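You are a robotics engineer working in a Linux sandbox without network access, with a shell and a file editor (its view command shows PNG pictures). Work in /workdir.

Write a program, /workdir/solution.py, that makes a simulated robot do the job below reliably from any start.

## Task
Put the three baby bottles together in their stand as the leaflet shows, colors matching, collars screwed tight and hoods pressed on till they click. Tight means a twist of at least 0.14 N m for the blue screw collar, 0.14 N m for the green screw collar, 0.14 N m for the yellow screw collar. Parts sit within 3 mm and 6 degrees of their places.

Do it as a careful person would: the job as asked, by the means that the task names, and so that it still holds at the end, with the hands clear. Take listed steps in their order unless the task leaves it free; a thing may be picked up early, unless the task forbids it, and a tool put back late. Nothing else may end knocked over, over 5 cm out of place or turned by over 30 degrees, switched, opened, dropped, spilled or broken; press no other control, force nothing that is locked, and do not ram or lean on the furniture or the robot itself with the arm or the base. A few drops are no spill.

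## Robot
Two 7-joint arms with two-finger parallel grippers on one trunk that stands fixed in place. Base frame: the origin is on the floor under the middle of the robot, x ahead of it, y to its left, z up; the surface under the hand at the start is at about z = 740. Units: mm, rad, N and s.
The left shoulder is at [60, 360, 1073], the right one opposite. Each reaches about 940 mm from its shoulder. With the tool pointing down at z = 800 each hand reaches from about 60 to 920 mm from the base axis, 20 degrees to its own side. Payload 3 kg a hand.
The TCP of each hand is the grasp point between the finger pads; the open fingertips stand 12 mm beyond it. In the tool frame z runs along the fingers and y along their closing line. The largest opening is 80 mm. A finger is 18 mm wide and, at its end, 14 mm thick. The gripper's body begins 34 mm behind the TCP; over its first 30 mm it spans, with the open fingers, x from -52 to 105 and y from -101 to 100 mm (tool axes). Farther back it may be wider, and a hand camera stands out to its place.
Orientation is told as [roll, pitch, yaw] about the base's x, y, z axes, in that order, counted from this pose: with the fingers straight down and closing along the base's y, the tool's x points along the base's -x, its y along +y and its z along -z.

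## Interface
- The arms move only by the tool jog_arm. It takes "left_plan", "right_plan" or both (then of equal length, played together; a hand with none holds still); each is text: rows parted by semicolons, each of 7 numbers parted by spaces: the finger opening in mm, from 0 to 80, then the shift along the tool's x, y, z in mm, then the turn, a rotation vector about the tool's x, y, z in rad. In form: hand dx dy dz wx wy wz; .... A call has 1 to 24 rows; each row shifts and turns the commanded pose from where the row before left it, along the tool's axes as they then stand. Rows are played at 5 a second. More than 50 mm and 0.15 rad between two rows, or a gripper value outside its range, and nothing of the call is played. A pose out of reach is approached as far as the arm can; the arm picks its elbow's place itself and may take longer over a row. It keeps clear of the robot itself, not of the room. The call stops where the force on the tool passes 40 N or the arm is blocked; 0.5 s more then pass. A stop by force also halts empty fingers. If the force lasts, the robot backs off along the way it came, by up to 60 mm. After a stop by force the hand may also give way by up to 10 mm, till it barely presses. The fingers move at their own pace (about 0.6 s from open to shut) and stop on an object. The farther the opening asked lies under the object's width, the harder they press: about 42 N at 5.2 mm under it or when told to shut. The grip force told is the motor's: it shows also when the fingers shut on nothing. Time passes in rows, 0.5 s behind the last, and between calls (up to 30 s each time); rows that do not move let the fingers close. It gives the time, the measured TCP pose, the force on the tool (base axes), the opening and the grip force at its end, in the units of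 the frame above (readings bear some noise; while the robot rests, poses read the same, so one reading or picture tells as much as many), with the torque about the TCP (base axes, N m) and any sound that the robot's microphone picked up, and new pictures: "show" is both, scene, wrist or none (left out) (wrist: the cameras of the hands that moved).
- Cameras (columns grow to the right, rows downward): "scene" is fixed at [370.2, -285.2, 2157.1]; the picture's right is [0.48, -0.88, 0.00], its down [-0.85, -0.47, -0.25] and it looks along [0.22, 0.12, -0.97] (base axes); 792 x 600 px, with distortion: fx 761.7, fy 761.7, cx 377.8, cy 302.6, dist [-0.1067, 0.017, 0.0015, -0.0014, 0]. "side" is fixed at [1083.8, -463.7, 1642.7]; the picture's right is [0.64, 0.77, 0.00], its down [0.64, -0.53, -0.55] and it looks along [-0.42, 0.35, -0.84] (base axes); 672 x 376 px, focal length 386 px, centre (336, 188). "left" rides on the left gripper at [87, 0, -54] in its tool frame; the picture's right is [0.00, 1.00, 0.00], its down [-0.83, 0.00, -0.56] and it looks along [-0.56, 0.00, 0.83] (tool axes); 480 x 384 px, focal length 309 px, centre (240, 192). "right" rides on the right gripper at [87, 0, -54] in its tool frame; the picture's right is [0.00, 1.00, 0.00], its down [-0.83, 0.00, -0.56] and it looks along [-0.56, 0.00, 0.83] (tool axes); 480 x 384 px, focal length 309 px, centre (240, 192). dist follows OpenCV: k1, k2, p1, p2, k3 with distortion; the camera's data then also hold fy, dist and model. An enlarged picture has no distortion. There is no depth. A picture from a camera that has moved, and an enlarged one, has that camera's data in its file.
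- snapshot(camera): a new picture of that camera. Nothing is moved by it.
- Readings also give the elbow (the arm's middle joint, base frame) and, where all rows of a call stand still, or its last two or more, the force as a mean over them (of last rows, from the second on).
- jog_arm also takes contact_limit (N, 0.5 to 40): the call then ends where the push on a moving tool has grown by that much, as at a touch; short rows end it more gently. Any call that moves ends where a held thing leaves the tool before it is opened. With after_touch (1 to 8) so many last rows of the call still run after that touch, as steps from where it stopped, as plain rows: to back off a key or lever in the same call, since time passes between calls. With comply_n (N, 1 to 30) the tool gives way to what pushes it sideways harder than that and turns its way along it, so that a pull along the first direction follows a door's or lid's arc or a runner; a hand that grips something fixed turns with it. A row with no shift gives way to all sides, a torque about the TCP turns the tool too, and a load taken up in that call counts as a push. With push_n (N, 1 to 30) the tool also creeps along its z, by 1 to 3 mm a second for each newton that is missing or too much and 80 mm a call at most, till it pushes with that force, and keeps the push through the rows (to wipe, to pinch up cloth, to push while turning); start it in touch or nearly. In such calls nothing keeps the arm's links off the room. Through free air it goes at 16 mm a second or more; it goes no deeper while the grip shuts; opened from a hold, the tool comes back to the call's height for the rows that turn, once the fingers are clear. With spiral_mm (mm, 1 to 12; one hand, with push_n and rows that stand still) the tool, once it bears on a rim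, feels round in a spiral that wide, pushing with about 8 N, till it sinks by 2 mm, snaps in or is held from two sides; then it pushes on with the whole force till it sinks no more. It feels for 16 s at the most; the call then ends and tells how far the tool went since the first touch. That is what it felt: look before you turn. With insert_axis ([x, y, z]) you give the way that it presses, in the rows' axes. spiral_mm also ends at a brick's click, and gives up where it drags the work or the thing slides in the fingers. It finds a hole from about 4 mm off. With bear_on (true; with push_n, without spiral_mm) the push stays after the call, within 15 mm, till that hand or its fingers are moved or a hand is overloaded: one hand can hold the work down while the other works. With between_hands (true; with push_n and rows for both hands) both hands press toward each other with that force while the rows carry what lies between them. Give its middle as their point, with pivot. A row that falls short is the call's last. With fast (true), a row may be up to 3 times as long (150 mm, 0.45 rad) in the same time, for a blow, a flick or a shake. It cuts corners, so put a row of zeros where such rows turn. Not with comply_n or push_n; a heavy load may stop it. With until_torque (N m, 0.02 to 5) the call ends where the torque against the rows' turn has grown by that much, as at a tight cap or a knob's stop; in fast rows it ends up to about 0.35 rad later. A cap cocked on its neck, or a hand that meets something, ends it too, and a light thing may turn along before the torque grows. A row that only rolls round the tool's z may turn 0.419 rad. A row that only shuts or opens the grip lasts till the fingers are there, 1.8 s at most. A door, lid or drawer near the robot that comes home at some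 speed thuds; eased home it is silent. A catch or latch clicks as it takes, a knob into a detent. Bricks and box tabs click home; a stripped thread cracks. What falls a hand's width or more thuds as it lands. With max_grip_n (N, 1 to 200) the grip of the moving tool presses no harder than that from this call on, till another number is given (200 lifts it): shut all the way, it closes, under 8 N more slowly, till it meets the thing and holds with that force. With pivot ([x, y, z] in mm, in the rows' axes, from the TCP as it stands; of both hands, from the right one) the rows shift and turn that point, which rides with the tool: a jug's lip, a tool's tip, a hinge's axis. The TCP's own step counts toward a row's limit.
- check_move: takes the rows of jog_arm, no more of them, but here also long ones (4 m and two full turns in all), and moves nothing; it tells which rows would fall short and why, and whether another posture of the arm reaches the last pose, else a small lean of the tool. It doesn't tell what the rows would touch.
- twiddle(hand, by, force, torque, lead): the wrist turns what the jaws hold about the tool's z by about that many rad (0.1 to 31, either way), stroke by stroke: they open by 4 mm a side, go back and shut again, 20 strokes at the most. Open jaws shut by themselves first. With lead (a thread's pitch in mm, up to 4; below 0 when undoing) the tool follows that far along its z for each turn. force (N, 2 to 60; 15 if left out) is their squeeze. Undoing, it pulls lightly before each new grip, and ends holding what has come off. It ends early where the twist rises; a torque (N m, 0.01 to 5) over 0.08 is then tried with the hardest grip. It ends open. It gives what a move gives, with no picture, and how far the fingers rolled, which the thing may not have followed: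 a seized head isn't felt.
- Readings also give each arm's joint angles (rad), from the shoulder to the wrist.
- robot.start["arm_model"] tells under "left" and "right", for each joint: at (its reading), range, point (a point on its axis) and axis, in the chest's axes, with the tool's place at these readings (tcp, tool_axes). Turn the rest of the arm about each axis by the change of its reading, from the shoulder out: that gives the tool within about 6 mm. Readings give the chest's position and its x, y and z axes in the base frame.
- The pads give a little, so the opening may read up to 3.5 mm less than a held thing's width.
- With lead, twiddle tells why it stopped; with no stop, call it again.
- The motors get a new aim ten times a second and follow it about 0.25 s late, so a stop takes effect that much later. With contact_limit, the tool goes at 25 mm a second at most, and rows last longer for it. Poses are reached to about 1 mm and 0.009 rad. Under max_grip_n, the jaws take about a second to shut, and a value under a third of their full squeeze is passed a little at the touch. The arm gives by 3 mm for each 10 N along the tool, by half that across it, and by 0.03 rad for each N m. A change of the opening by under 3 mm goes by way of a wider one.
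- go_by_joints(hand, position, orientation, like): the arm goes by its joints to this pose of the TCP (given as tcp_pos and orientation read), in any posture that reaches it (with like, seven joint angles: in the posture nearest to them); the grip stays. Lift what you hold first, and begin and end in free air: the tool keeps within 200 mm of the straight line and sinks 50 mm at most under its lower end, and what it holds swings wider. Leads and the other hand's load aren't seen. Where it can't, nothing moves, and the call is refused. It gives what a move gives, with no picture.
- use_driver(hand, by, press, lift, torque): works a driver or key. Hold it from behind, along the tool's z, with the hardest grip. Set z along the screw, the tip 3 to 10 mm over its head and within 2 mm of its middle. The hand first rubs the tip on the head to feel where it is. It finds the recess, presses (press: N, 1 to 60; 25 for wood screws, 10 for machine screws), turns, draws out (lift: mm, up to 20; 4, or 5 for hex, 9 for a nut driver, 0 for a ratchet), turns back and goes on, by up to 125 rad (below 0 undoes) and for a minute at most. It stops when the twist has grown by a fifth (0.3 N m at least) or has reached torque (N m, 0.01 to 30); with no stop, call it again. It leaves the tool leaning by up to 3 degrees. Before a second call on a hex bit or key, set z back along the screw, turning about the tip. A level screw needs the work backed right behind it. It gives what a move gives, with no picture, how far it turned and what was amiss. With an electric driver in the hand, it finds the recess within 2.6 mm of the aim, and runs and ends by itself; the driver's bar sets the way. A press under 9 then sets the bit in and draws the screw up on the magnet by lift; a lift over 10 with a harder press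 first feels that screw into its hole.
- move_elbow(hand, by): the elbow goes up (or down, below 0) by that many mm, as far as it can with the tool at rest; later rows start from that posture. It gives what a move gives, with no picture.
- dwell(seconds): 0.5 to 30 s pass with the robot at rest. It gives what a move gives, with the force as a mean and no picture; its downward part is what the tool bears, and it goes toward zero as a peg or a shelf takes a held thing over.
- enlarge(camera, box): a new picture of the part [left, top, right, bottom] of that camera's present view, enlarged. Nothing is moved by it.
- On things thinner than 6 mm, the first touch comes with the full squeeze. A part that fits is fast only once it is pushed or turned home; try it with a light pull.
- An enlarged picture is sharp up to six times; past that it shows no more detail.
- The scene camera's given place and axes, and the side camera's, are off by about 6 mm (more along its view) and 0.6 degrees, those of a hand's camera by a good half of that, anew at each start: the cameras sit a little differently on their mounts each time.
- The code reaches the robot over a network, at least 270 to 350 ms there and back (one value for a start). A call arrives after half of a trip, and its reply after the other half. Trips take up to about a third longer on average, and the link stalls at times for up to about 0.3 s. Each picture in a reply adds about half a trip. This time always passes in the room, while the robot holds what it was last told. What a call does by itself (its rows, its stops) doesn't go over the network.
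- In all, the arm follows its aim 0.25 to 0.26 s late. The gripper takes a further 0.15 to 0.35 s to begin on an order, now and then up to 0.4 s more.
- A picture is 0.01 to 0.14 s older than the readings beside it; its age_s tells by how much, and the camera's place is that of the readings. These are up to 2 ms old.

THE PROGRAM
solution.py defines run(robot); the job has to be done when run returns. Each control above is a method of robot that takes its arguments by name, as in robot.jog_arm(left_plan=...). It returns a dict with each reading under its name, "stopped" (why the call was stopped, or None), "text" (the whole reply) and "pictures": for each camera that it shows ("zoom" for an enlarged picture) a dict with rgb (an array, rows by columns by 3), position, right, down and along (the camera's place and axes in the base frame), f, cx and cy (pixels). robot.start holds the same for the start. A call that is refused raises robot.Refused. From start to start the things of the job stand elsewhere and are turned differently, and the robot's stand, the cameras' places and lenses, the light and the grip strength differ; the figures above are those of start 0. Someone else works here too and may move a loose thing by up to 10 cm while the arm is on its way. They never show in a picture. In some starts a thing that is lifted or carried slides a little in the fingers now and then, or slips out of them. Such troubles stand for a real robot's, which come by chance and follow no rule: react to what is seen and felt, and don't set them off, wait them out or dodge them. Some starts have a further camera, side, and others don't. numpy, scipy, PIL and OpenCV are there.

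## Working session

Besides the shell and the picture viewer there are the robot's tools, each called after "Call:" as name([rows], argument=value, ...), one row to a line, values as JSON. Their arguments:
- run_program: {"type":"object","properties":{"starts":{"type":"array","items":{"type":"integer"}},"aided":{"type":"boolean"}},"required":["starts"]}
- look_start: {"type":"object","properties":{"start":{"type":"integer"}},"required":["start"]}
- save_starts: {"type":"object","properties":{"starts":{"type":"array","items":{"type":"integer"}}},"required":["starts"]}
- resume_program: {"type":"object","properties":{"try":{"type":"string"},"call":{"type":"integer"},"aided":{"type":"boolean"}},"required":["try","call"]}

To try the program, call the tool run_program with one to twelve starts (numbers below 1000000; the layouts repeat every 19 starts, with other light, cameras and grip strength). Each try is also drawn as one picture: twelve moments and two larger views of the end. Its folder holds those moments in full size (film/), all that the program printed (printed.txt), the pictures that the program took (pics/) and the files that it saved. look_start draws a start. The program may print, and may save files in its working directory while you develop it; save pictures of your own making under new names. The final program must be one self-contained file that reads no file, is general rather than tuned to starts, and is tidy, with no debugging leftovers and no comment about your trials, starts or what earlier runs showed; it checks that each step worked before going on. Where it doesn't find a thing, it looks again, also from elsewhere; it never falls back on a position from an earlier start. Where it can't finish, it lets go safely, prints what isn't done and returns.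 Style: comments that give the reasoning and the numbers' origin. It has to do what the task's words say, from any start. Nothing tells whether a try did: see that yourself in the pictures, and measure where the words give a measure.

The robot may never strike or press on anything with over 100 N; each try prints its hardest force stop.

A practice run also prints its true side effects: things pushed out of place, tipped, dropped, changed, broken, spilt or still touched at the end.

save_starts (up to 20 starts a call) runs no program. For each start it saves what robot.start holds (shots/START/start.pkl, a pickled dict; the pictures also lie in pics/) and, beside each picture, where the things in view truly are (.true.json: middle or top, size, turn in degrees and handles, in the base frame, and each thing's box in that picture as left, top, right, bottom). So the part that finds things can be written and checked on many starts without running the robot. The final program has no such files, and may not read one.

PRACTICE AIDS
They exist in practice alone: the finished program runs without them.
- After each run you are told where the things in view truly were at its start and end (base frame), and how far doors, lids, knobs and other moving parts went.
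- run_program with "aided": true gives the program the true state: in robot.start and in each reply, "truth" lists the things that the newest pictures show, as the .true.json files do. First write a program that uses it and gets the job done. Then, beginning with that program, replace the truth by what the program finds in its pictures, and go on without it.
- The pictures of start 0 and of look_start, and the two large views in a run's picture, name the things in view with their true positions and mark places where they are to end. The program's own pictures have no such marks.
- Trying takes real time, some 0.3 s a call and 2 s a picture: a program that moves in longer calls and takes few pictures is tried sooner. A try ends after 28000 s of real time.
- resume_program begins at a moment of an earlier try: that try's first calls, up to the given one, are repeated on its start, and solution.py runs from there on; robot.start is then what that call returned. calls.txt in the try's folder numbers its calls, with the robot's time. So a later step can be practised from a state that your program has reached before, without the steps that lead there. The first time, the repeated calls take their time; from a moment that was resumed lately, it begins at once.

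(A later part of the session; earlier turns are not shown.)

```bash
cd /workdir; wc -l src/*; cat src/60_job.py
```

```text
    63 src/00_head.py
   132 src/10_things.py
   399 src/20_vision.py
   230 src/30_arm.py
   265 src/40_plan.py
   282 src/50_table.py
   714 src/60_job.py
  2085 total

# --------------------------------------------------------------------------
# The job
# --------------------------------------------------------------------------

CARRY_GRIP = 25         # N; the parts weigh a few tenths of a newton
THREAD = 6.0            # how far a collar goes down from where it first rests: two turns of 3 mm
TIGHT = 0.24            # N m; the 0.14 asked for, and four times the torque reading's noise
CLEAR = 190             # over the table, a hand passes the finished bottles with 20 mm to spare
HIGH = 290              # from this height a hand's camera sees the table's whole depth
PATIENCE = 8            # failures of one chore, after which it is left undone


def mounting(kind, colour):
    return f"put the {colour} bottle in its ring" if kind == "bottle" else f"put the {kind} on the {colour} bottle"


class Job:
    def __init__(self, robot):
        self.robot = robot
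        self.arms = [Arm(robot, "left"), Arm(robot, "right")]
        self.table = None
        self.unchecked = {}       # for the stacks that are due for a check, how many pictures have to show them right
        self.caught = set()       # the parts that can't be lifted off their bottles any more
        self.fast = set()         # of those, the ones that are tight or have clicked
        self.drawn = np.zeros(3)  # how far the hands have shifted the stand along x and y, and turned it
        self.unturned = {}        # for a collar and an arm, at what height its camera shows it before any stroke

    # ---- getting about

    def obstacles(self):
        return self.table.obstacles() if self.table else Obstacles([], None)

    def other(self, arm):
        return self.arms[arm is self.arms[0]]

    def nearest(self, point, arms=None):
        return min(arms or self.arms, key=lambda arm: gap(arm.shoulder, point))

    def park(self, arm):
        """Beside the table's front corner, clear of the other arm and of the scene camera's view."""
        rest = Pose.tilted([420, 520 * arm.sign, TABLE + HIGH], 0.0)
        if np.linalg.norm(arm.pose.position - rest.position) > 10:
            arm.move(route(arm, rest, self.obstacles()))
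            arm.raise_elbow()

    def go(self, arm, pose, opening=None):
        """Only one arm works over the table at a time."""
        self.park(self.other(arm))
        arm.move(route(arm, pose, self.obstacles()), opening)
        arm.raise_elbow()

    def look(self, arm):
        view = arm.look()
        if self.table:
            view.known = self.table.known + ([arm.pose.carry(arm.held)] if arm.held else [])
        return view

    def look_at(self, arm, spot, height, swing=0.0):
        """A picture with a spot of the table in its middle, as far as reach and the leaflet allow."""
        yaw = arm.bearing(spot) + swing
        # The camera is 87 mm behind the TCP and 54 mm over it, and looks 34 degrees ahead.
        # A held bottle hides all that lies over 25 degrees ahead, so the spot is then taken at 15.
        ahead = np.tan(np.radians(15 if arm.held else 34)) * (height + 34) - 87
        pose = Pose.tilted(spot - ahead * heading(yaw), yaw).at_height(TABLE + height)
        obstacles = self.obstacles()
        while pose.position[0] > 400 and (arm.reserve(pose) < AMPLE_RESERVE
                                          or obstacles.room(arm, pose, 80, arm.held) < AMPLE_ROOM):
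            pose = pose.shifted(-10 * heading(arm.bearing(pose.position)))
        self.go(arm, pose, None if arm.held else 80)
        return self.look(arm)

    def look_around(self):
        """Pictures of the whole table, each with its arm: four from straight ahead, then more from other sides."""
        for places in (((540, 420, 0), (540, 130, 0)),
                       ((600, 620, 0.3), (720, 400, -1.2), (700, 100, 1.2), (480, 270, 0), (700, 60, -1.2))):
            for arm, (x, y, yaw) in itertools.product(self.arms, places):
                self.go(arm, Pose.tilted([x, y * arm.sign, TABLE + HIGH], yaw * arm.sign), 80)
                yield arm, self.look(arm)

    # ---- finding things

    def survey(self):
        """Find everything, and learn how the hands' cameras sit on their mounts."""
        for arm in self.arms:
            self.park(arm)
        overview = [View(self.robot.snapshot(camera=camera)["pictures"][camera])
                    for camera in ("scene", "side") if camera in self.robot.start["pictures"]]
        for view in overview:
            view.sort_colours(view.table_colour())
        views = {arm: [] for arm in self.arms}
        for count, (arm, view) in enumerate(self.look_around(), 1):
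            views[arm].append(view)
            if count >= 4:
                near = [view for own in views.values() for view in own]
                leaflet = find_leaflet(near + overview)
                things, missing = take_stock(near, leaflet)
                note("survey", count, missing, leaflet)
                if leaflet and not missing:
                    break
        if any(kind == "ring" for kind, _ in missing):
            raise Trouble("the stand isn't seen")
        self.table = Table(things, leaflet)
        self.table.loose += [Thing(kind, colour, self.table.rings[1].foot, lost=True) for kind, colour in missing]
        for arm in self.arms:
            arm.sightings = views[arm]

    def calibrate(self, arm):
        """Look at one thing from three sides: a camera that sits off shows it in three places."""
        marks = [thing for thing in self.table.known if thing.kind in ("ring", "collar", "nipple")]
        marks.sort(key=lambda thing: gap(thing.foot, [640, 200 * arm.sign]) + 60 * (thing.kind == "nipple"))
        for mark in marks[:4]:
            # 150 mm is just over the loose bottles.
            views = arm.sightings + [self.look_at(arm, mark.foot, 150, swing) for swing in (-1.3, 0, 1.3)]
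            error = camera_error(views, self.table.known)
            if error is not None:
                note("camera", error.round(4).tolist())
                arm.camera_error = error
                for view in views:
                    self.table.follow_stand(view.corrected(error))
                    self.table.notice(view.corrected(error))
                return
        raise Trouble("nothing fits its pictures from two sides")

    def search(self, part):
        """Find a part that has been moved or has fallen: around its last place first, then all over the table."""
        part.lost, examined = True, []
        arm = self.nearest(part.foot)
        for _, view in itertools.chain([(arm, self.look_at(arm, part.foot, HIGH))], self.look_around()):
            self.table.follow_stand(view)
            self.table.notice(view)
            for spot in self.table.stray_spots(view, part):
                if all(gap(spot, other) > 40 for other in examined):
                    examined.append(spot)
                    views = [self.look_at(self.nearest(spot), spot, CLEAR, swing) for swing in (-1.2, 0, 1.2)]
                    seen, score = locate(views, part, spot, self.table.leaflet)
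                    note("locate", part, spot.round(), seen.middle.round(1), seen.axis.round(2), round(score, 2))
                    if score > 0.25:
                        self.table.found(part, seen)
                        return
        raise Trouble(f"the {part} is nowhere to be seen")

    def find_stand(self, arm):
        for swing in (0, 0.8, -0.8):
            view = self.look_at(arm, self.table.rings[1].foot, HIGH, swing)
            self.table.notice(view)
            if self.table.follow_stand(view):
                return
        raise Trouble("the stand is nowhere to be seen")

    def over_stack(self, colour, grips, rise):
        """Hover `rise` mm over the best of grips() at a ring, once the stand is seen to be there.

        Gives that grip and the picture taken from it.
        """
        stack, confirmed = self.table.stacks[colour], False
        for _ in range(4):
            grip = best_of([grip for grip in grips() if self.table.plain_view(colour, grip.pose.yaw)],
                           self.table.obstacles(stack))
            if not grip:
                raise Trouble(f"the hand can't get at the {colour} ring")
            self.go(grip.arm, grip.pose.shifted(rise * UP), None if grip.arm.held else grip.opening)
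            view, before = self.look(grip.arm), stack[0].foot
            if self.table.follow_stand(view, colour) or confirmed:
                if gap(before, stack[0].foot) < 15:
                    return grip, view
            else:
                # Either it is gone, or the hand and what it holds hide too much of it.
                self.find_stand(grip.arm)
                confirmed = gap(before, stack[0].foot) < 5
        raise Trouble("the stand keeps moving")

    # ---- taking and putting down

    def pick(self, grip, part):
        """Take a loose part and lift it."""
        arm, before = grip.arm, replace(part)
        self.go(arm, grip.pose.shifted(HOVER * UP), grip.opening)
        if part not in self.table.notice(self.look(arm)):
            self.search(part)
            if part in self.table.loose and gap(part.foot, before.foot) < 20:
                self.go(arm, grip.pose.shifted(HOVER * UP), grip.opening)
        if part not in self.table.loose or gap(part.foot, before.foot) >= 20 or part.axis @ before.axis < 0.98:
            raise Trouble(f"the {part} was not where it had been")
        pose = grip.pose.shifted(part.foot - before.foot)
        if self.table.obstacles([part]).room(arm, pose, grip.opening) < LEAST_ROOM - 2:
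            raise Trouble(f"there is less room around the {part} than it seemed")
        self.close_on(arm, pose, part, CARRY_GRIP)
        if part.stands:
            # The fingers have centred it; while it is still on the table, one picture tells where it is in them.
            seen, share = settle(self.look(arm), part)
            arm.held = arm.pose.take(seen if share > 0.3 else part)
            note("held", arm.held.foot.round(1), (seen.foot - part.foot).round(1), round(share, 2))
        else:
            arm.held = centred(arm.pose.take(part), grip.square)
        self.table.loose.remove(part)
        arm.move([arm.aim.shifted(15 * UP)])

    def close_on(self, arm, pose, part, force, exact=1.5, width=None):
        """Come down around a part from above, to within `exact` mm, and shut the fingers on it."""
        if arm.approach(np.zeros(3), pose.position, 6, exact):
            raise Trouble(f"the hand met something over the {part}")
        if abs(arm.pose.position[2] - pose.position[2]) > max(exact - 0.2, 0.8):
            arm.feel(arm.aim.shifted((pose.position[2] - arm.pose.position[2]) * UP))
        arm.grip(0, force)
        # The pads give by up to 3.5 mm.
        if arm.width < EMPTY or part.axis[2] == 1 and not -4 < arm.width - (width or HANDLING[part.kind].width) < 3:
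            raise Trouble(f"the fingers shut to {arm.width} mm on the {part}")

    def check_grip(self, arm, view):
        """Measure how the held part lies in the fingers now, as it may have slid; tells whether it was seen."""
        def measured(model, spread):
            x, shares = fit(lambda x: [(view, arm.pose.carry(model(x)))], spread, (10, 5, 2.5, 1.5))
            note("grip", x.round(2).tolist(), shares.round(2))
            return model(x), shares[0]

        # The pads keep it in their middle and square to them; it can slide and swing between them.
        swung, swung_share = measured(lambda x: arm.held.moved(x[:3], [*x[3:], 0], np.zeros(3)),
                                      [4, 0.5, 6, 0.015, 0.15])
        # One camera can hardly tell a slight swing from a shift along its view. The part's weight draws it
        # straight down, so that is taken to have happened unless the picture clearly shows more.
        sunk, sunk_share = measured(lambda x: arm.held.moved(x[0] * UP @ arm.pose.axes), [8])
        if max(swung_share, sunk_share) < 0.3:
            return False
        arm.held = sunk if sunk_share > swung_share - 0.12 else swung
        return True

    def lower(self, arm, foot, yaw, entry, beyond):
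        """Lower the held part onto `foot`, or `beyond` mm past it, until it rests; gives how far over it that is.

        Its way may be barred from `entry` mm over that place on, so it is centred just above.
        """
        pose = placing(arm.held, foot, yaw)
        offset = (foot - pose.position) @ pose.axes
        if np.linalg.norm(pose.lean - arm.aim.lean) > 0.015:
            arm.move([pose.at_height(arm.aim.position[2])])
        if not arm.approach(offset, foot + 3 * UP, entry - 3, 0.6):
            arm.feel(arm.aim.shifted(-(3 + beyond) * UP), TOUCH - 1, 1.5)
        return (arm.pose.position + arm.pose.axes @ offset - foot)[2]

    def let_go(self, arm, rise=HOVER):
        arm.release()
        arm.move([arm.aim.shifted(rise * UP)], stride=18)

    def resting_place(self, arm, held, part, takers, keep_clear):
        """A free spot, and the grip there, where an arm can stand a part for one of `takers`, now or later."""
        now, later = self.table.obstacles([part]), self.table.obstacles([part], filled=part.kind != "bottle")
        for foot in self.table.free_spots(part, keep_clear):
            there = Thing(part.kind, part.colour, foot)
            able = [taker for taker in takers if reaches(taker, grip_pose(there, 0.0), AMPLE_RESERVE + 4)]
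            if able and gap(foot, arm.shoulder) < 900:
                put = best_of(resting_grips(arm, held, foot), now)
                get = put and put.cost < 9 and best_of(upright_grips(able, there), later)
                if get and get.cost < 7:
                    return foot, put
        return None

    def put_down(self, arm, takers=(), keep_clear=()):
        """Stand the held part on a free spot of the table, as upright as the hand can; gives it."""
        part = arm.pose.carry(arm.held)
        place = (self.resting_place(arm, arm.held, part, takers or self.takers(part), keep_clear)
                 or self.resting_place(arm, arm.held, part, self.arms, ()))
        if not place:
            raise Trouble(f"there is no place for the {part}")
        foot, grip = place
        self.go(arm, grip.pose.shifted(HOVER * UP))
        view = self.look(arm)
        self.table.notice(view)
        seen = self.check_grip(arm, view)
        pose = placing(arm.held, foot, grip.pose.yaw)
        if self.table.obstacles().room(arm, pose, grip.opening, arm.held) < LEAST_ROOM - 2:
            raise Trouble(f"the place for the {part} isn't free")
        short = self.lower(arm, foot, grip.pose.yaw, 6, 25)
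        part = arm.pose.carry(arm.held)
        note("put", round(short, 1), round(part.tilt, 2))
        if seen and abs(short) < 4 and part.tilt < 0.15:
< truncated lines 286-444 >
...ip.tilt)
        self.unchecked[stack[0].colour] = 1
        before = self.table.stand_place
        self.close_on(arm, start, handle, 200, width=width)
        arm.feel(Pose.tilted(arm.aim.position + way, start.yaw + angle, grip.tilt), 2 * TOUCH, 4)
        share = gap(arm.pose.position, start.position) / max(np.linalg.norm(way), 1)
        self.table.move_stand(share * shift, share * angle)
        self.let_go(arm)
        self.find_stand(arm)
        change = self.table.stand_place - before
        self.drawn += [*change[:2], wrap(change[2])]
        if not self.stand_in_reach():
            raise Trouble("the stand is still too far away")

    def hemmed_in(self, part):
        """Whether a hand can get at a part now, but hardly once bottles stand in the rings."""
        grips = upright_grips(self.arms, part, TILTS)
        later = best_of(grips, self.table.obstacles([part], filled=True))
        now = best_of(grips, self.table.obstacles([part]))
        return bool(now) and (not later or later.cost > max(9, now.cost + 2))

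    # ---- the leaflet's steps

    def parts_for(self, kind, colour):
        return [part for part in self.table.standing if part.kind == kind and part.colour in (colour, "amber")]

    def fetch(self, kind, colour):
        """Take the part for this bottle with an arm that reaches its ring; gives that arm."""
        workers = self.workers(self.table.stacks[colour][0])
        for _ in range(2):
            parts = self.parts_for(kind, colour)
            if not parts or not workers:
                break
            grips = {part: best_of(upright_grips(workers, part), self.table.obstacles([part])) for part in parts}
            part = min(parts, key=lambda part: gap(part.foot, workers[0].shoulder) / 500
                       + (grips[part].cost if grips[part] else 1000))
            if grips[part]:
                self.pick(grips[part], part)
                return grips[part].arm
            self.set_aside(part, workers)
        raise Trouble(f"the {kind} for the {colour} bottle can't be reached")

    def mount(self, kind, colour):
        """Put a part in its ring or on its bottle."""
        stack = self.table.stacks[colour]
        arm = self.fetch(kind, colour)
        entry = max(thing.top for thing in stack) - TABLE - HANDLING[kind].seat
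        grip, view = self.over_stack(
            colour, lambda: resting_grips(arm, arm.held, self.table.seated(kind, colour).foot), entry + 30)
        if not self.check_grip(arm, view):
            raise Trouble(f"the {arm.held} isn't seen in the fingers")
        if kind != "bottle" and not self.table.inspect(view, colour, 1):
            raise Trouble(f"the {colour} bottle isn't seen in its ring")
        part, arm.heard = self.table.seated(kind, colour), ""
        short = self.lower(arm, part.foot, grip.pose.yaw, entry, 6)
        note("short", round(short, 1), arm.force)
        if 3.5 < short < entry + 3 and not arm.clicked:
            # It stands on the rim of what it should slip into or over.
            arm.play([arm.aim] * 3, push_n=6, spiral_mm=3)
            short = arm.pose.carry(arm.held).foot[2] - part.foot[2]
            note("spiral", round(short, 1), arm.force)
        # A few mm may be only that it has slid in the fingers, and a collar that has met its thread
        # would lift the bottle with it. So it is let go all the same, and the next look tells.
        if short > 10 and not arm.clicked:
            raise Trouble(f"the {part} came to rest {short:.0f} mm over its place")
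        stack.append(part)
        # From one side a cocked part can look right, so it takes two unless it was felt to seat.
        self.unchecked[colour] = 1 if abs(short) < 3.5 else 2
        arm.held = None
        if kind == "hood":
            self.press(arm, part)
        self.let_go(arm)

    def survey_stack(self, colour, rise, earlier=()):
        """Hover over a stack with an empty hand, turned away from `earlier` yaws; gives the arm and its picture."""
        stack = self.table.stacks[colour]
        arm = self.nearest(stack[0].foot, self.workers(stack[0]))
        if gap(self.other(arm).pose.position, stack[0].foot) < 15:
            arm = self.other(arm)

        def grips():
            return [replace(grip, cost=sum(12 * max(1 - abs(grip.pose.yaw - yaw), 0) for yaw in earlier))
                    for grip in upright_grips([arm], stack[-1])]

        return arm, self.over_stack(colour, grips, rise)[1]

    def check(self, colour):
        """See that the uppermost part of a stack sits within the 3 mm and 6 degrees asked for."""
        stack = self.table.stacks[colour]
        part, views, earlier, agreeing = stack[-1], [], [], 0
        for _ in range(3):
            arm, view = self.survey_stack(colour, HOVER, earlier)
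            views.append(view)
            earlier.append(arm.aim.yaw)
            seen = self.table.inspect(view, colour)
            # It can't sit too low, so that side is left to the picture's error.
            agreeing += bool(seen and -4 < seen.foot[2] - part.foot[2] < 2.5 and seen.tilt < 0.09)
            if agreeing == self.unchecked[colour]:
                del self.unchecked[colour]
                return
        seen = self.table.misplaced(views, colour)
        if seen:
            self.reseat(arm, stack, seen)
        elif part not in self.caught:
            self.table.loose.append(replace(stack.pop(), lost=True))
        raise Trouble(f"the {part} wasn't seen to sit in its place")

    def reseat(self, arm, stack, seen):
        """Take a stack's uppermost part as it sits, ease it upright over its place, and set it down anew."""
        height = HANDLING[seen.kind].height
        upright = replace(seen, foot=seen.at(height) - height * UP, axis=UP)
        # Along their closing line the pads turn it upright by themselves; the hand has to do the rest.
        grips = [replace(grip, cost=50 * abs(heading(grip.pose.yaw) @ seen.axis))
                 for grip in upright_grips([arm], upright, TILTS[:5])]
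        grip = best_of(grips, self.table.obstacles(stack))
        if grip:
            self.go(arm, grip.pose.shifted(HOVER * UP), grip.opening + 4)
            self.close_on(arm, grip.pose, seen, CARRY_GRIP)
            pose = placing(centred(arm.pose.take(seen), True), stack[-1].foot, grip.pose.yaw)
            # A slight lift eases a bottle's jam, and leaves a nipple's 6 mm plug in the neck to draw it along.
            arm.feel(pose.shifted(3 * UP), 2 * TOUCH, 3)
            if seen.kind in ("collar", "hood"):
                # This frees a cocked one; one that holds doesn't lift the bottle out of its 22 mm ring.
                arm.feel(pose.shifted(14 * UP), 2 * TOUCH, 3)
            arm.feel(pose.shifted(-5 * UP), TOUCH, 2)
            self.let_go(arm)

    def press(self, arm, hood):
        """Press a hood home, and harder as long as it hasn't been heard to snap on."""
        for push in (8, 16, 28):
            arm.play([arm.aim] * 5, push_n=push)
            note("press", push, arm.force, arm.heard)
            if arm.clicked:
                self.caught.add(hood)
                self.fast.add(hood)
                return

    def press_again(self, colour):
        """If a hood neither clicks nor stands high after the hardest push, it had snapped on unheard."""
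        hood = self.table.stacks[colour][-1]
        arm, _ = self.survey_stack(colour, HOVER)
        self.close_on(arm, grip_pose(hood, arm.aim.yaw), hood, 200, 0.7)
        arm.heard = ""
        self.press(arm, hood)
        self.caught.add(hood)
        self.let_go(arm)
        seen = self.table.inspect(self.survey_stack(colour, HOVER)[1], colour)
        if not arm.clicked and not (seen and seen.foot[2] - hood.foot[2] < 2):
            raise Trouble(f"the {hood} doesn't click")
        self.fast.add(hood)

    def screw(self, colour):
        """Turn a collar down, stroke by stroke, and tighten it.

        The bottle is loose in its ring, so only friction under it keeps it from turning along:
        about 0.012 N m for each newton that the hand pushes down. 10 N do while the thread runs
        free; tightening takes 28 N, and the bottle then slips before the thread could strip.
        """
        collar, stops = self.table.stacks[colour][-1], 0
        for stroke in range(14):
            arm, view = self.survey_stack(colour, 34)
            seen = self.table.inspect(view, colour)
            if not seen:
                raise Trouble(f"the {collar} isn't seen on its bottle")
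            # A picture tells its height up to 2 mm off, but how that has changed to 0.4 mm.
            resting = TABLE + HANDLING["collar"].seat
            unturned = self.unturned.get((collar, arm), seen.foot[2] + resting - collar.foot[2])
            sunk = np.clip(unturned - seen.foot[2], 0, THREAD)
            collar.foot[2] = resting - sunk
            # The twist has to show twice, from fresh grips, as a jolt of the hand can mimic it once.
            if stops >= 2 and sunk > THREAD - 2:
                self.fast.add(collar)
                return
            # Three long strokes bring it to within 0.3 mm of its seat.
            free_run = sunk < THREAD - 1.3 and stroke < 5
            angle, push, twist = (4.0, 10, 0.3) if free_run else (1.6, 28, 0.08)
            # The fingertips take its narrow top, 2 mm over the ribbed band. That is a ledge for them to push on;
            # on the band they could slide down until the palm met the nipples' tips.
            pose = Pose.tilted(collar.at(10.5 + 2 + 12), arm.bearing(collar.foot) - 0.3 * arm.sign + angle / 2)
            looking = arm.aim.yaw
            arm.roll(pose.yaw)
            self.close_on(arm, pose, collar, 200, 0.7, width=40)
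            self.caught.add(collar)
            self.unturned[collar, arm] = unturned
            arm.play([arm.aim] * 4, push_n=push)
            # Should the bottle keep slipping first, twice the torque's noise has to do as a margin.
            stopped = arm.play(arm.path([replace(arm.aim, yaw=arm.aim.yaw - angle)], 1, twist),
                               push_n=push, until_torque=TIGHT if stroke < 8 else 0.19)
            stops = stops + 1 if not free_run and "torque" in (stopped or "") else 0
            self.let_go(arm, 24)
            arm.roll(looking)
        raise Trouble(f"the {collar} doesn't get tight")

    # ---- all of it

    def chores(self):
        """What is to do as things stand, most urgent first: a description, a method and its arguments."""
        if not self.table:
            yield "find the stand and the parts", self.survey
            return
        if any(arm.held for arm in self.arms):
            yield from ((f"put down the {arm.held}", self.put_down, arm) for arm in self.arms if arm.held)
            return
        for arm in reversed(self.arms):
            if not arm.camera_error.any():
                yield f"calibrate the {arm.side} camera", self.calibrate, arm
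        yield from ((f"find the {part}", self.search, part) for part in self.table.loose if part.lost)
        yield from ((f"stand up the {part}", self.stand_up, part)
                    for part in self.table.loose if not part.lost and not part.stands)
        # With three collars and three hoods fast, it may stand where it likes.
        if len(self.fast) < 6 and not self.stand_in_reach():
            yield "draw the stand within reach", self.draw_stand_near
        stacks = self.table.stacks
        yield from ((f"check the {colour} bottle", self.check, colour)
                    for colour in stacks if colour in self.unchecked and len(stacks[colour]) > 1)
        if any(len(stack) == 1 for stack in stacks.values()):
            yield from ((f"bring out the {part}", self.set_aside, part, self.takers(part))
                        for part in self.table.standing if part.kind != "bottle" and self.hemmed_in(part))
        for (level, kind), (colour, stack) in itertools.product(enumerate(ORDER, 1), stacks.items()):
            if len(stack) == level and self.parts_for(kind, colour) and (kind != "hood" or stack[-1] in self.fast):
                yield mounting(kind, colour), self.mount, kind, colour
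            elif len(stack) == level + 1 and kind == "collar" and stack[-1] not in self.fast:
                yield f"screw the {colour} collar tight", self.screw, colour
            elif len(stack) == level + 1 and kind == "hood" and stack[-1] not in self.fast:
                yield f"press the {colour} hood on", self.press_again, colour

    def recover(self):
        """After a trouble: see what the hands still hold, and bring empty ones up into free air."""
        self.unchecked = dict.fromkeys(COLOURS, 2)
        for arm in self.arms:
            if arm.held:
                # Fingers that have lost a part take a moment to shut.
                arm.read(self.robot.dwell(seconds=1))
                if arm.width < EMPTY:
                    part, arm.held = arm.pose.carry(arm.held), None
                    # Lost over its place, it has most likely dropped in; the check that is due will tell.
                    if not self.table.adopt(part, 30):
                        self.table.loose.append(replace(part, lost=True))
            with contextlib.suppress(Trouble):
                if not arm.held:
                    arm.release()
                    arm.move([arm.aim.at_height(max(arm.aim.position[2], TABLE + CLEAR))], stride=18)

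    def work(self):
        failures = collections.Counter()
        # The job takes some 35 chores; the limit only ends one that keeps being undone.
        for _ in range(250):
            name, method, *arguments = next((chore for chore in self.chores() if failures[chore[0]] < PATIENCE),
                                            (None, None))
            if not name:
                break
            note("CHORE", name)
            try:
                method(*arguments)
            except (Trouble, ValueError, cv2.error) as trouble:    # a picture that shows nothing can upset a fit
                print(f"While trying to {name}: {trouble}.")
                note(_tb.format_exc() if not isinstance(trouble, Trouble) else "")
                failures[name] += 1
                self.recover()

    def finish(self):
        """Take the hands away, and tell what is not done."""
        for arm in self.arms:
            with contextlib.suppress(Trouble):
                if arm.held:
                    arm.feel(arm.aim.at_height(TABLE))
                    self.let_go(arm)
                self.park(arm)
        undone = [name for name, *_ in self.chores()]
        for colour, stack in self.table.stacks.items() if self.table else ():
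            undone += [mounting(kind, colour) for kind in ORDER[len(stack) - 1:]]
        print(f"Not done: {'; '.join(dict.fromkeys(undone))}." if undone else "All three bottles are put together.")


def run(robot):
    job = Job(robot)
    try:
        job.work()
    finally:
        job.finish()
```

```bash
cd /workdir; sed -n 280,450p src/60_job.py
```

```text
        self.table.loose.append(part)
        self.let_go(arm)
        if part not in self.table.notice(self.look(arm)):
            self.search(part)
        return part

    def set_aside(self, part, takers, keep_clear=()):
        """Stand a part where one of `takers` can take it with an upright hand."""
        grips = [best_of(upright_grips([arm], part, TILTS), self.table.obstacles([part])) for arm in self.arms]
        for grip in sorted(filter(None, grips), key=lambda grip: grip.cost):
            if self.resting_place(grip.arm, grip.pose.take(part), part, takers, keep_clear):
                self.pick(grip, part)
                self.put_down(grip.arm, takers, keep_clear)
                return
        self.make_room(part)

    def make_room(self, part):
        """No hand can get at a part: take its nearest neighbour away for the next try."""
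        for other in sorted(self.table.standing, key=lambda other: gap(other.foot, part.middle)):
            if other is not part and gap(other.foot, part.middle) < 130:
                grip = best_of(upright_grips(self.arms, other, TILTS), self.table.obstacles([other]))
                if grip:
                    self.pick(grip, other)
                    self.put_down(grip.arm, keep_clear=[part])
                    break
        raise Trouble(f"no hand could get at the {part}")

    # ---- fallen parts

    def stand_up(self, part):
        """Take a fallen part from above and stand it on its foot."""
        grip = best_of(fallen_grips(self.arms, part), self.table.obstacles([part]))
        if not grip:
            self.make_room(part)
        note("fallen grip", grip.arm.side, grip.pose, grip.cost, grip.square)
        self.pick(grip, part)
        arm = grip.arm
        if grip.square and second_grip(arm.held):
            arm = self.hand_over(arm)
        if not self.put_down(arm).stands:
            raise Trouble(f"the {part} doesn't stand yet")

    def hand_over(self, giver):
        """Let the other hand take a part from its top, which no hand can reach while it lies; gives that arm."""
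        taker, opening, obstacles = self.other(giver), opening_for(giver.held.kind), self.obstacles()
        height, yaw = second_grip(giver.held)

        def taking(part):
            return Pose(part.at(height), yaw * giver.sign, lean_between(UP, part.axis))

        def leaning(pose):
            return [replace(pose, lean=share * pose.lean) for share in (0, 0.5, 1)]

        # The hands meet between the arms, as low as there is room, and each leans by half of the part's turn.
        for level in range(90, 400, 10):
            offer = Pose.tilted([620, 0, TABLE + level], -giver.sign * np.pi / 2, np.arccos(-giver.held.axis[2]) / 2)
            take = taking(offer.carry(giver.held))
            poses = [(giver, pose, giver.held) for pose in leaning(offer) + leaning(offer.drawn_back(150))]
            poses += [(taker, pose, take.take(offer.carry(giver.held))) for pose in leaning(take)]
            poses += [(taker, pose, None) for pose in leaning(take.drawn_back(150))]
            if min(obstacles.room(arm, pose, opening, held) for arm, pose, held in poses) >= AMPLE_ROOM:
                break
        self.go(giver, leaning(offer)[0])
        giver.move([offer])
        self.check_grip(giver, self.look(giver))
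        part = giver.pose.carry(giver.held)
        take = taking(part)
        try:
            taker.move(route(taker, leaning(take.drawn_back(150))[0], obstacles), opening)
            taker.move([take.drawn_back(150), take.drawn_back(60)])
            if taker.approach(np.zeros(3), take.position, 25, 1.0, part.axis):
                raise Trouble(f"the {taker.side} hand met something as it took over the {part}")
            taker.grip(0, CARRY_GRIP)
            if taker.width < EMPTY:
                raise Trouble(f"the {taker.side} hand missed the {part}")
            taker.held, giver.held = centred(taker.pose.take(part), True), None
        finally:
            idle, busy = (giver, taker) if taker.held else (taker, giver)
            idle.release()
            idle.move([idle.aim.drawn_back(150)])
            for arm in (idle, busy):
                arm.move([leaning(arm.aim)[0]])
        return taker

    # ---- getting within reach

    def workers(self, ring, least=LEAST_RESERVE + 1):
        """The arms that easily reach over a ring with an upright hand; if none does, those that just do."""
        pose = Pose.tilted([*ring.foot[:2], TABLE + HANDLING["hood"].seat + HANDLING["hood"].height], 0.0)
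        return ([arm for arm in self.arms if reaches(arm, pose, AMPLE_RESERVE)]
                or [arm for arm in self.arms if reaches(arm, pose, least)])

    def takers(self, part):
        """The arms that could put a part in its place; a nipple fits on any bottle."""
        rings = [ring for ring in self.table.rings if part.colour in (ring.colour, "amber")]
        return [arm for arm in self.arms if any(arm in self.workers(ring) for ring in rings)] or self.arms

    def stand_in_reach(self):
        # While it is empty and easy to move, it has to leave 5 mm for its creeping under the screwing.
        least = LEAST_RESERVE + (6 if len(self.table.mounted) == 3 else 1)
        return all(self.workers(ring, least) for ring in self.table.rings)

    def nearer_place(self):
        """The least shift and turn of the stand that let an upright hand reach over each ring."""
        rings, middle = self.table.rings, self.table.rings[1].foot
        # A bottle spins in its ring, so only an empty stand can be turned.
        angles = np.linspace(-0.48, 0.48, 9) - self.drawn[2] if len(self.table.mounted) == 3 else [0.0]
        options = []
        for dx, dy, angle in itertools.product(range(-201, 1, 3), range(-42, 43, 6), angles):
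            there = [ring.moved([dx, dy, 0], angle * UP, middle) for ring in rings]
            # An upright hand reaches 803 mm from its shoulder where it hovers over a bottle.
            reserve = 803 - max(gap(ring.foot, self.nearest(ring.foot).shoulder) for ring in there)
            if reserve > LEAST_RESERVE + 8:
                # If at all possible, it stays within the 5 cm and 30 degrees that count as its place.
                cost = (max(gap(a.foot, b.foot) for a, b in zip(rings, there))
                        + 4 * max(AMPLE_RESERVE - reserve, 0) + 8 * max(np.hypot(*self.drawn[:2] + [dx, dy]) - 45, 0))
                options.append((cost, np.array([dx, dy, 0.0]), angle))
        if not options:
            raise Trouble("the stand is too far away")
        return min(options, key=lambda option: option[0])[1:]

    def stand_handle(self):
        """By what the stand is taken, best in its middle: the stack, the thing to grip and its width there."""
        for stack in (list(self.table.stacks.values())[k] for k in (1, 0, 2)):
            handle, width = stack[-1], HANDLING[stack[-1].kind].width
            if handle.kind == "nipple":
                # It would come off, so the fingers take the neck under it, with the palm 3 mm over its tip.
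                handle, width = stack[1].moved(28 * UP), 34
            firm = handle.kind in ("ring", "bottle") or handle in self.caught
            if firm and best_of(upright_grips(self.arms, handle, TILTS), self.table.obstacles(stack)):
                return stack, handle, width
        raise Trouble("no hand can get at the stand")

    def draw_stand_near(self):
        """Screwing needs an upright hand, which doesn't reach as far as a tilted one."""
        rings, middle = self.table.rings, self.table.rings[1].foot
        shift, angle = self.nearer_place()
        halfway, there = ([ring.moved(share * shift, share * angle * UP, middle) for ring in rings]
                          for share in (0.5, 1))
        swept = self.table.base(halfway) + self.table.base(there)
        for part in self.table.standing:
            if min(gap(part.foot, disc.foot) - disc.shape.radius for disc in swept) < part.shape.radius + 4:
                self.set_aside(part, self.arms, there)
        stack, handle, width = self.stand_handle()
        way = handle.moved(shift, angle * UP, middle).foot - handle.foot

        def grips():
            # Pulled across the closing line, a bottle swings between the pads and leaves the stand behind.
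            return [replace(grip, cost=0 if handle.kind == "ring" else 40 * abs(heading(grip.pose.yaw) @ unit(way)))
                    for grip in upright_grips(self.arms, handle, TILTS)]

        grip, view = self.over_stack(stack[0].colour, grips, HOVER)
        self.table.notice(view)
        if gap(middle, rings[1].foot) > 10:
            raise Trouble("the stand was not where it had been")
        arm, start = grip.arm, grip_pose(handle, grip.pose.yaw, grip.tilt)
        self.unchecked[stack[0].colour] = 1
        before = self.table.stand_place
        self.close_on(arm, start, handle, 200, width=width)
        arm.feel(Pose.tilted(arm.aim.position + way, start.yaw + angle, grip.tilt), 2 * TOUCH, 4)
        share = gap(arm.pose.position, start.position) / max(np.linalg.norm(way), 1)
        self.table.move_stand(share * shift, share * angle)
        self.let_go(arm)
        self.find_stand(arm)
        change = self.table.stand_place - before
        self.drawn += [*change[:2], wrap(change[2])]
        if not self.stand_in_reach():
            raise Trouble("the stand is still too far away")

    def hemmed_in(self, part):
        """Whether a hand can get at a part now, but hardly once bottles stand in the rings."""
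```

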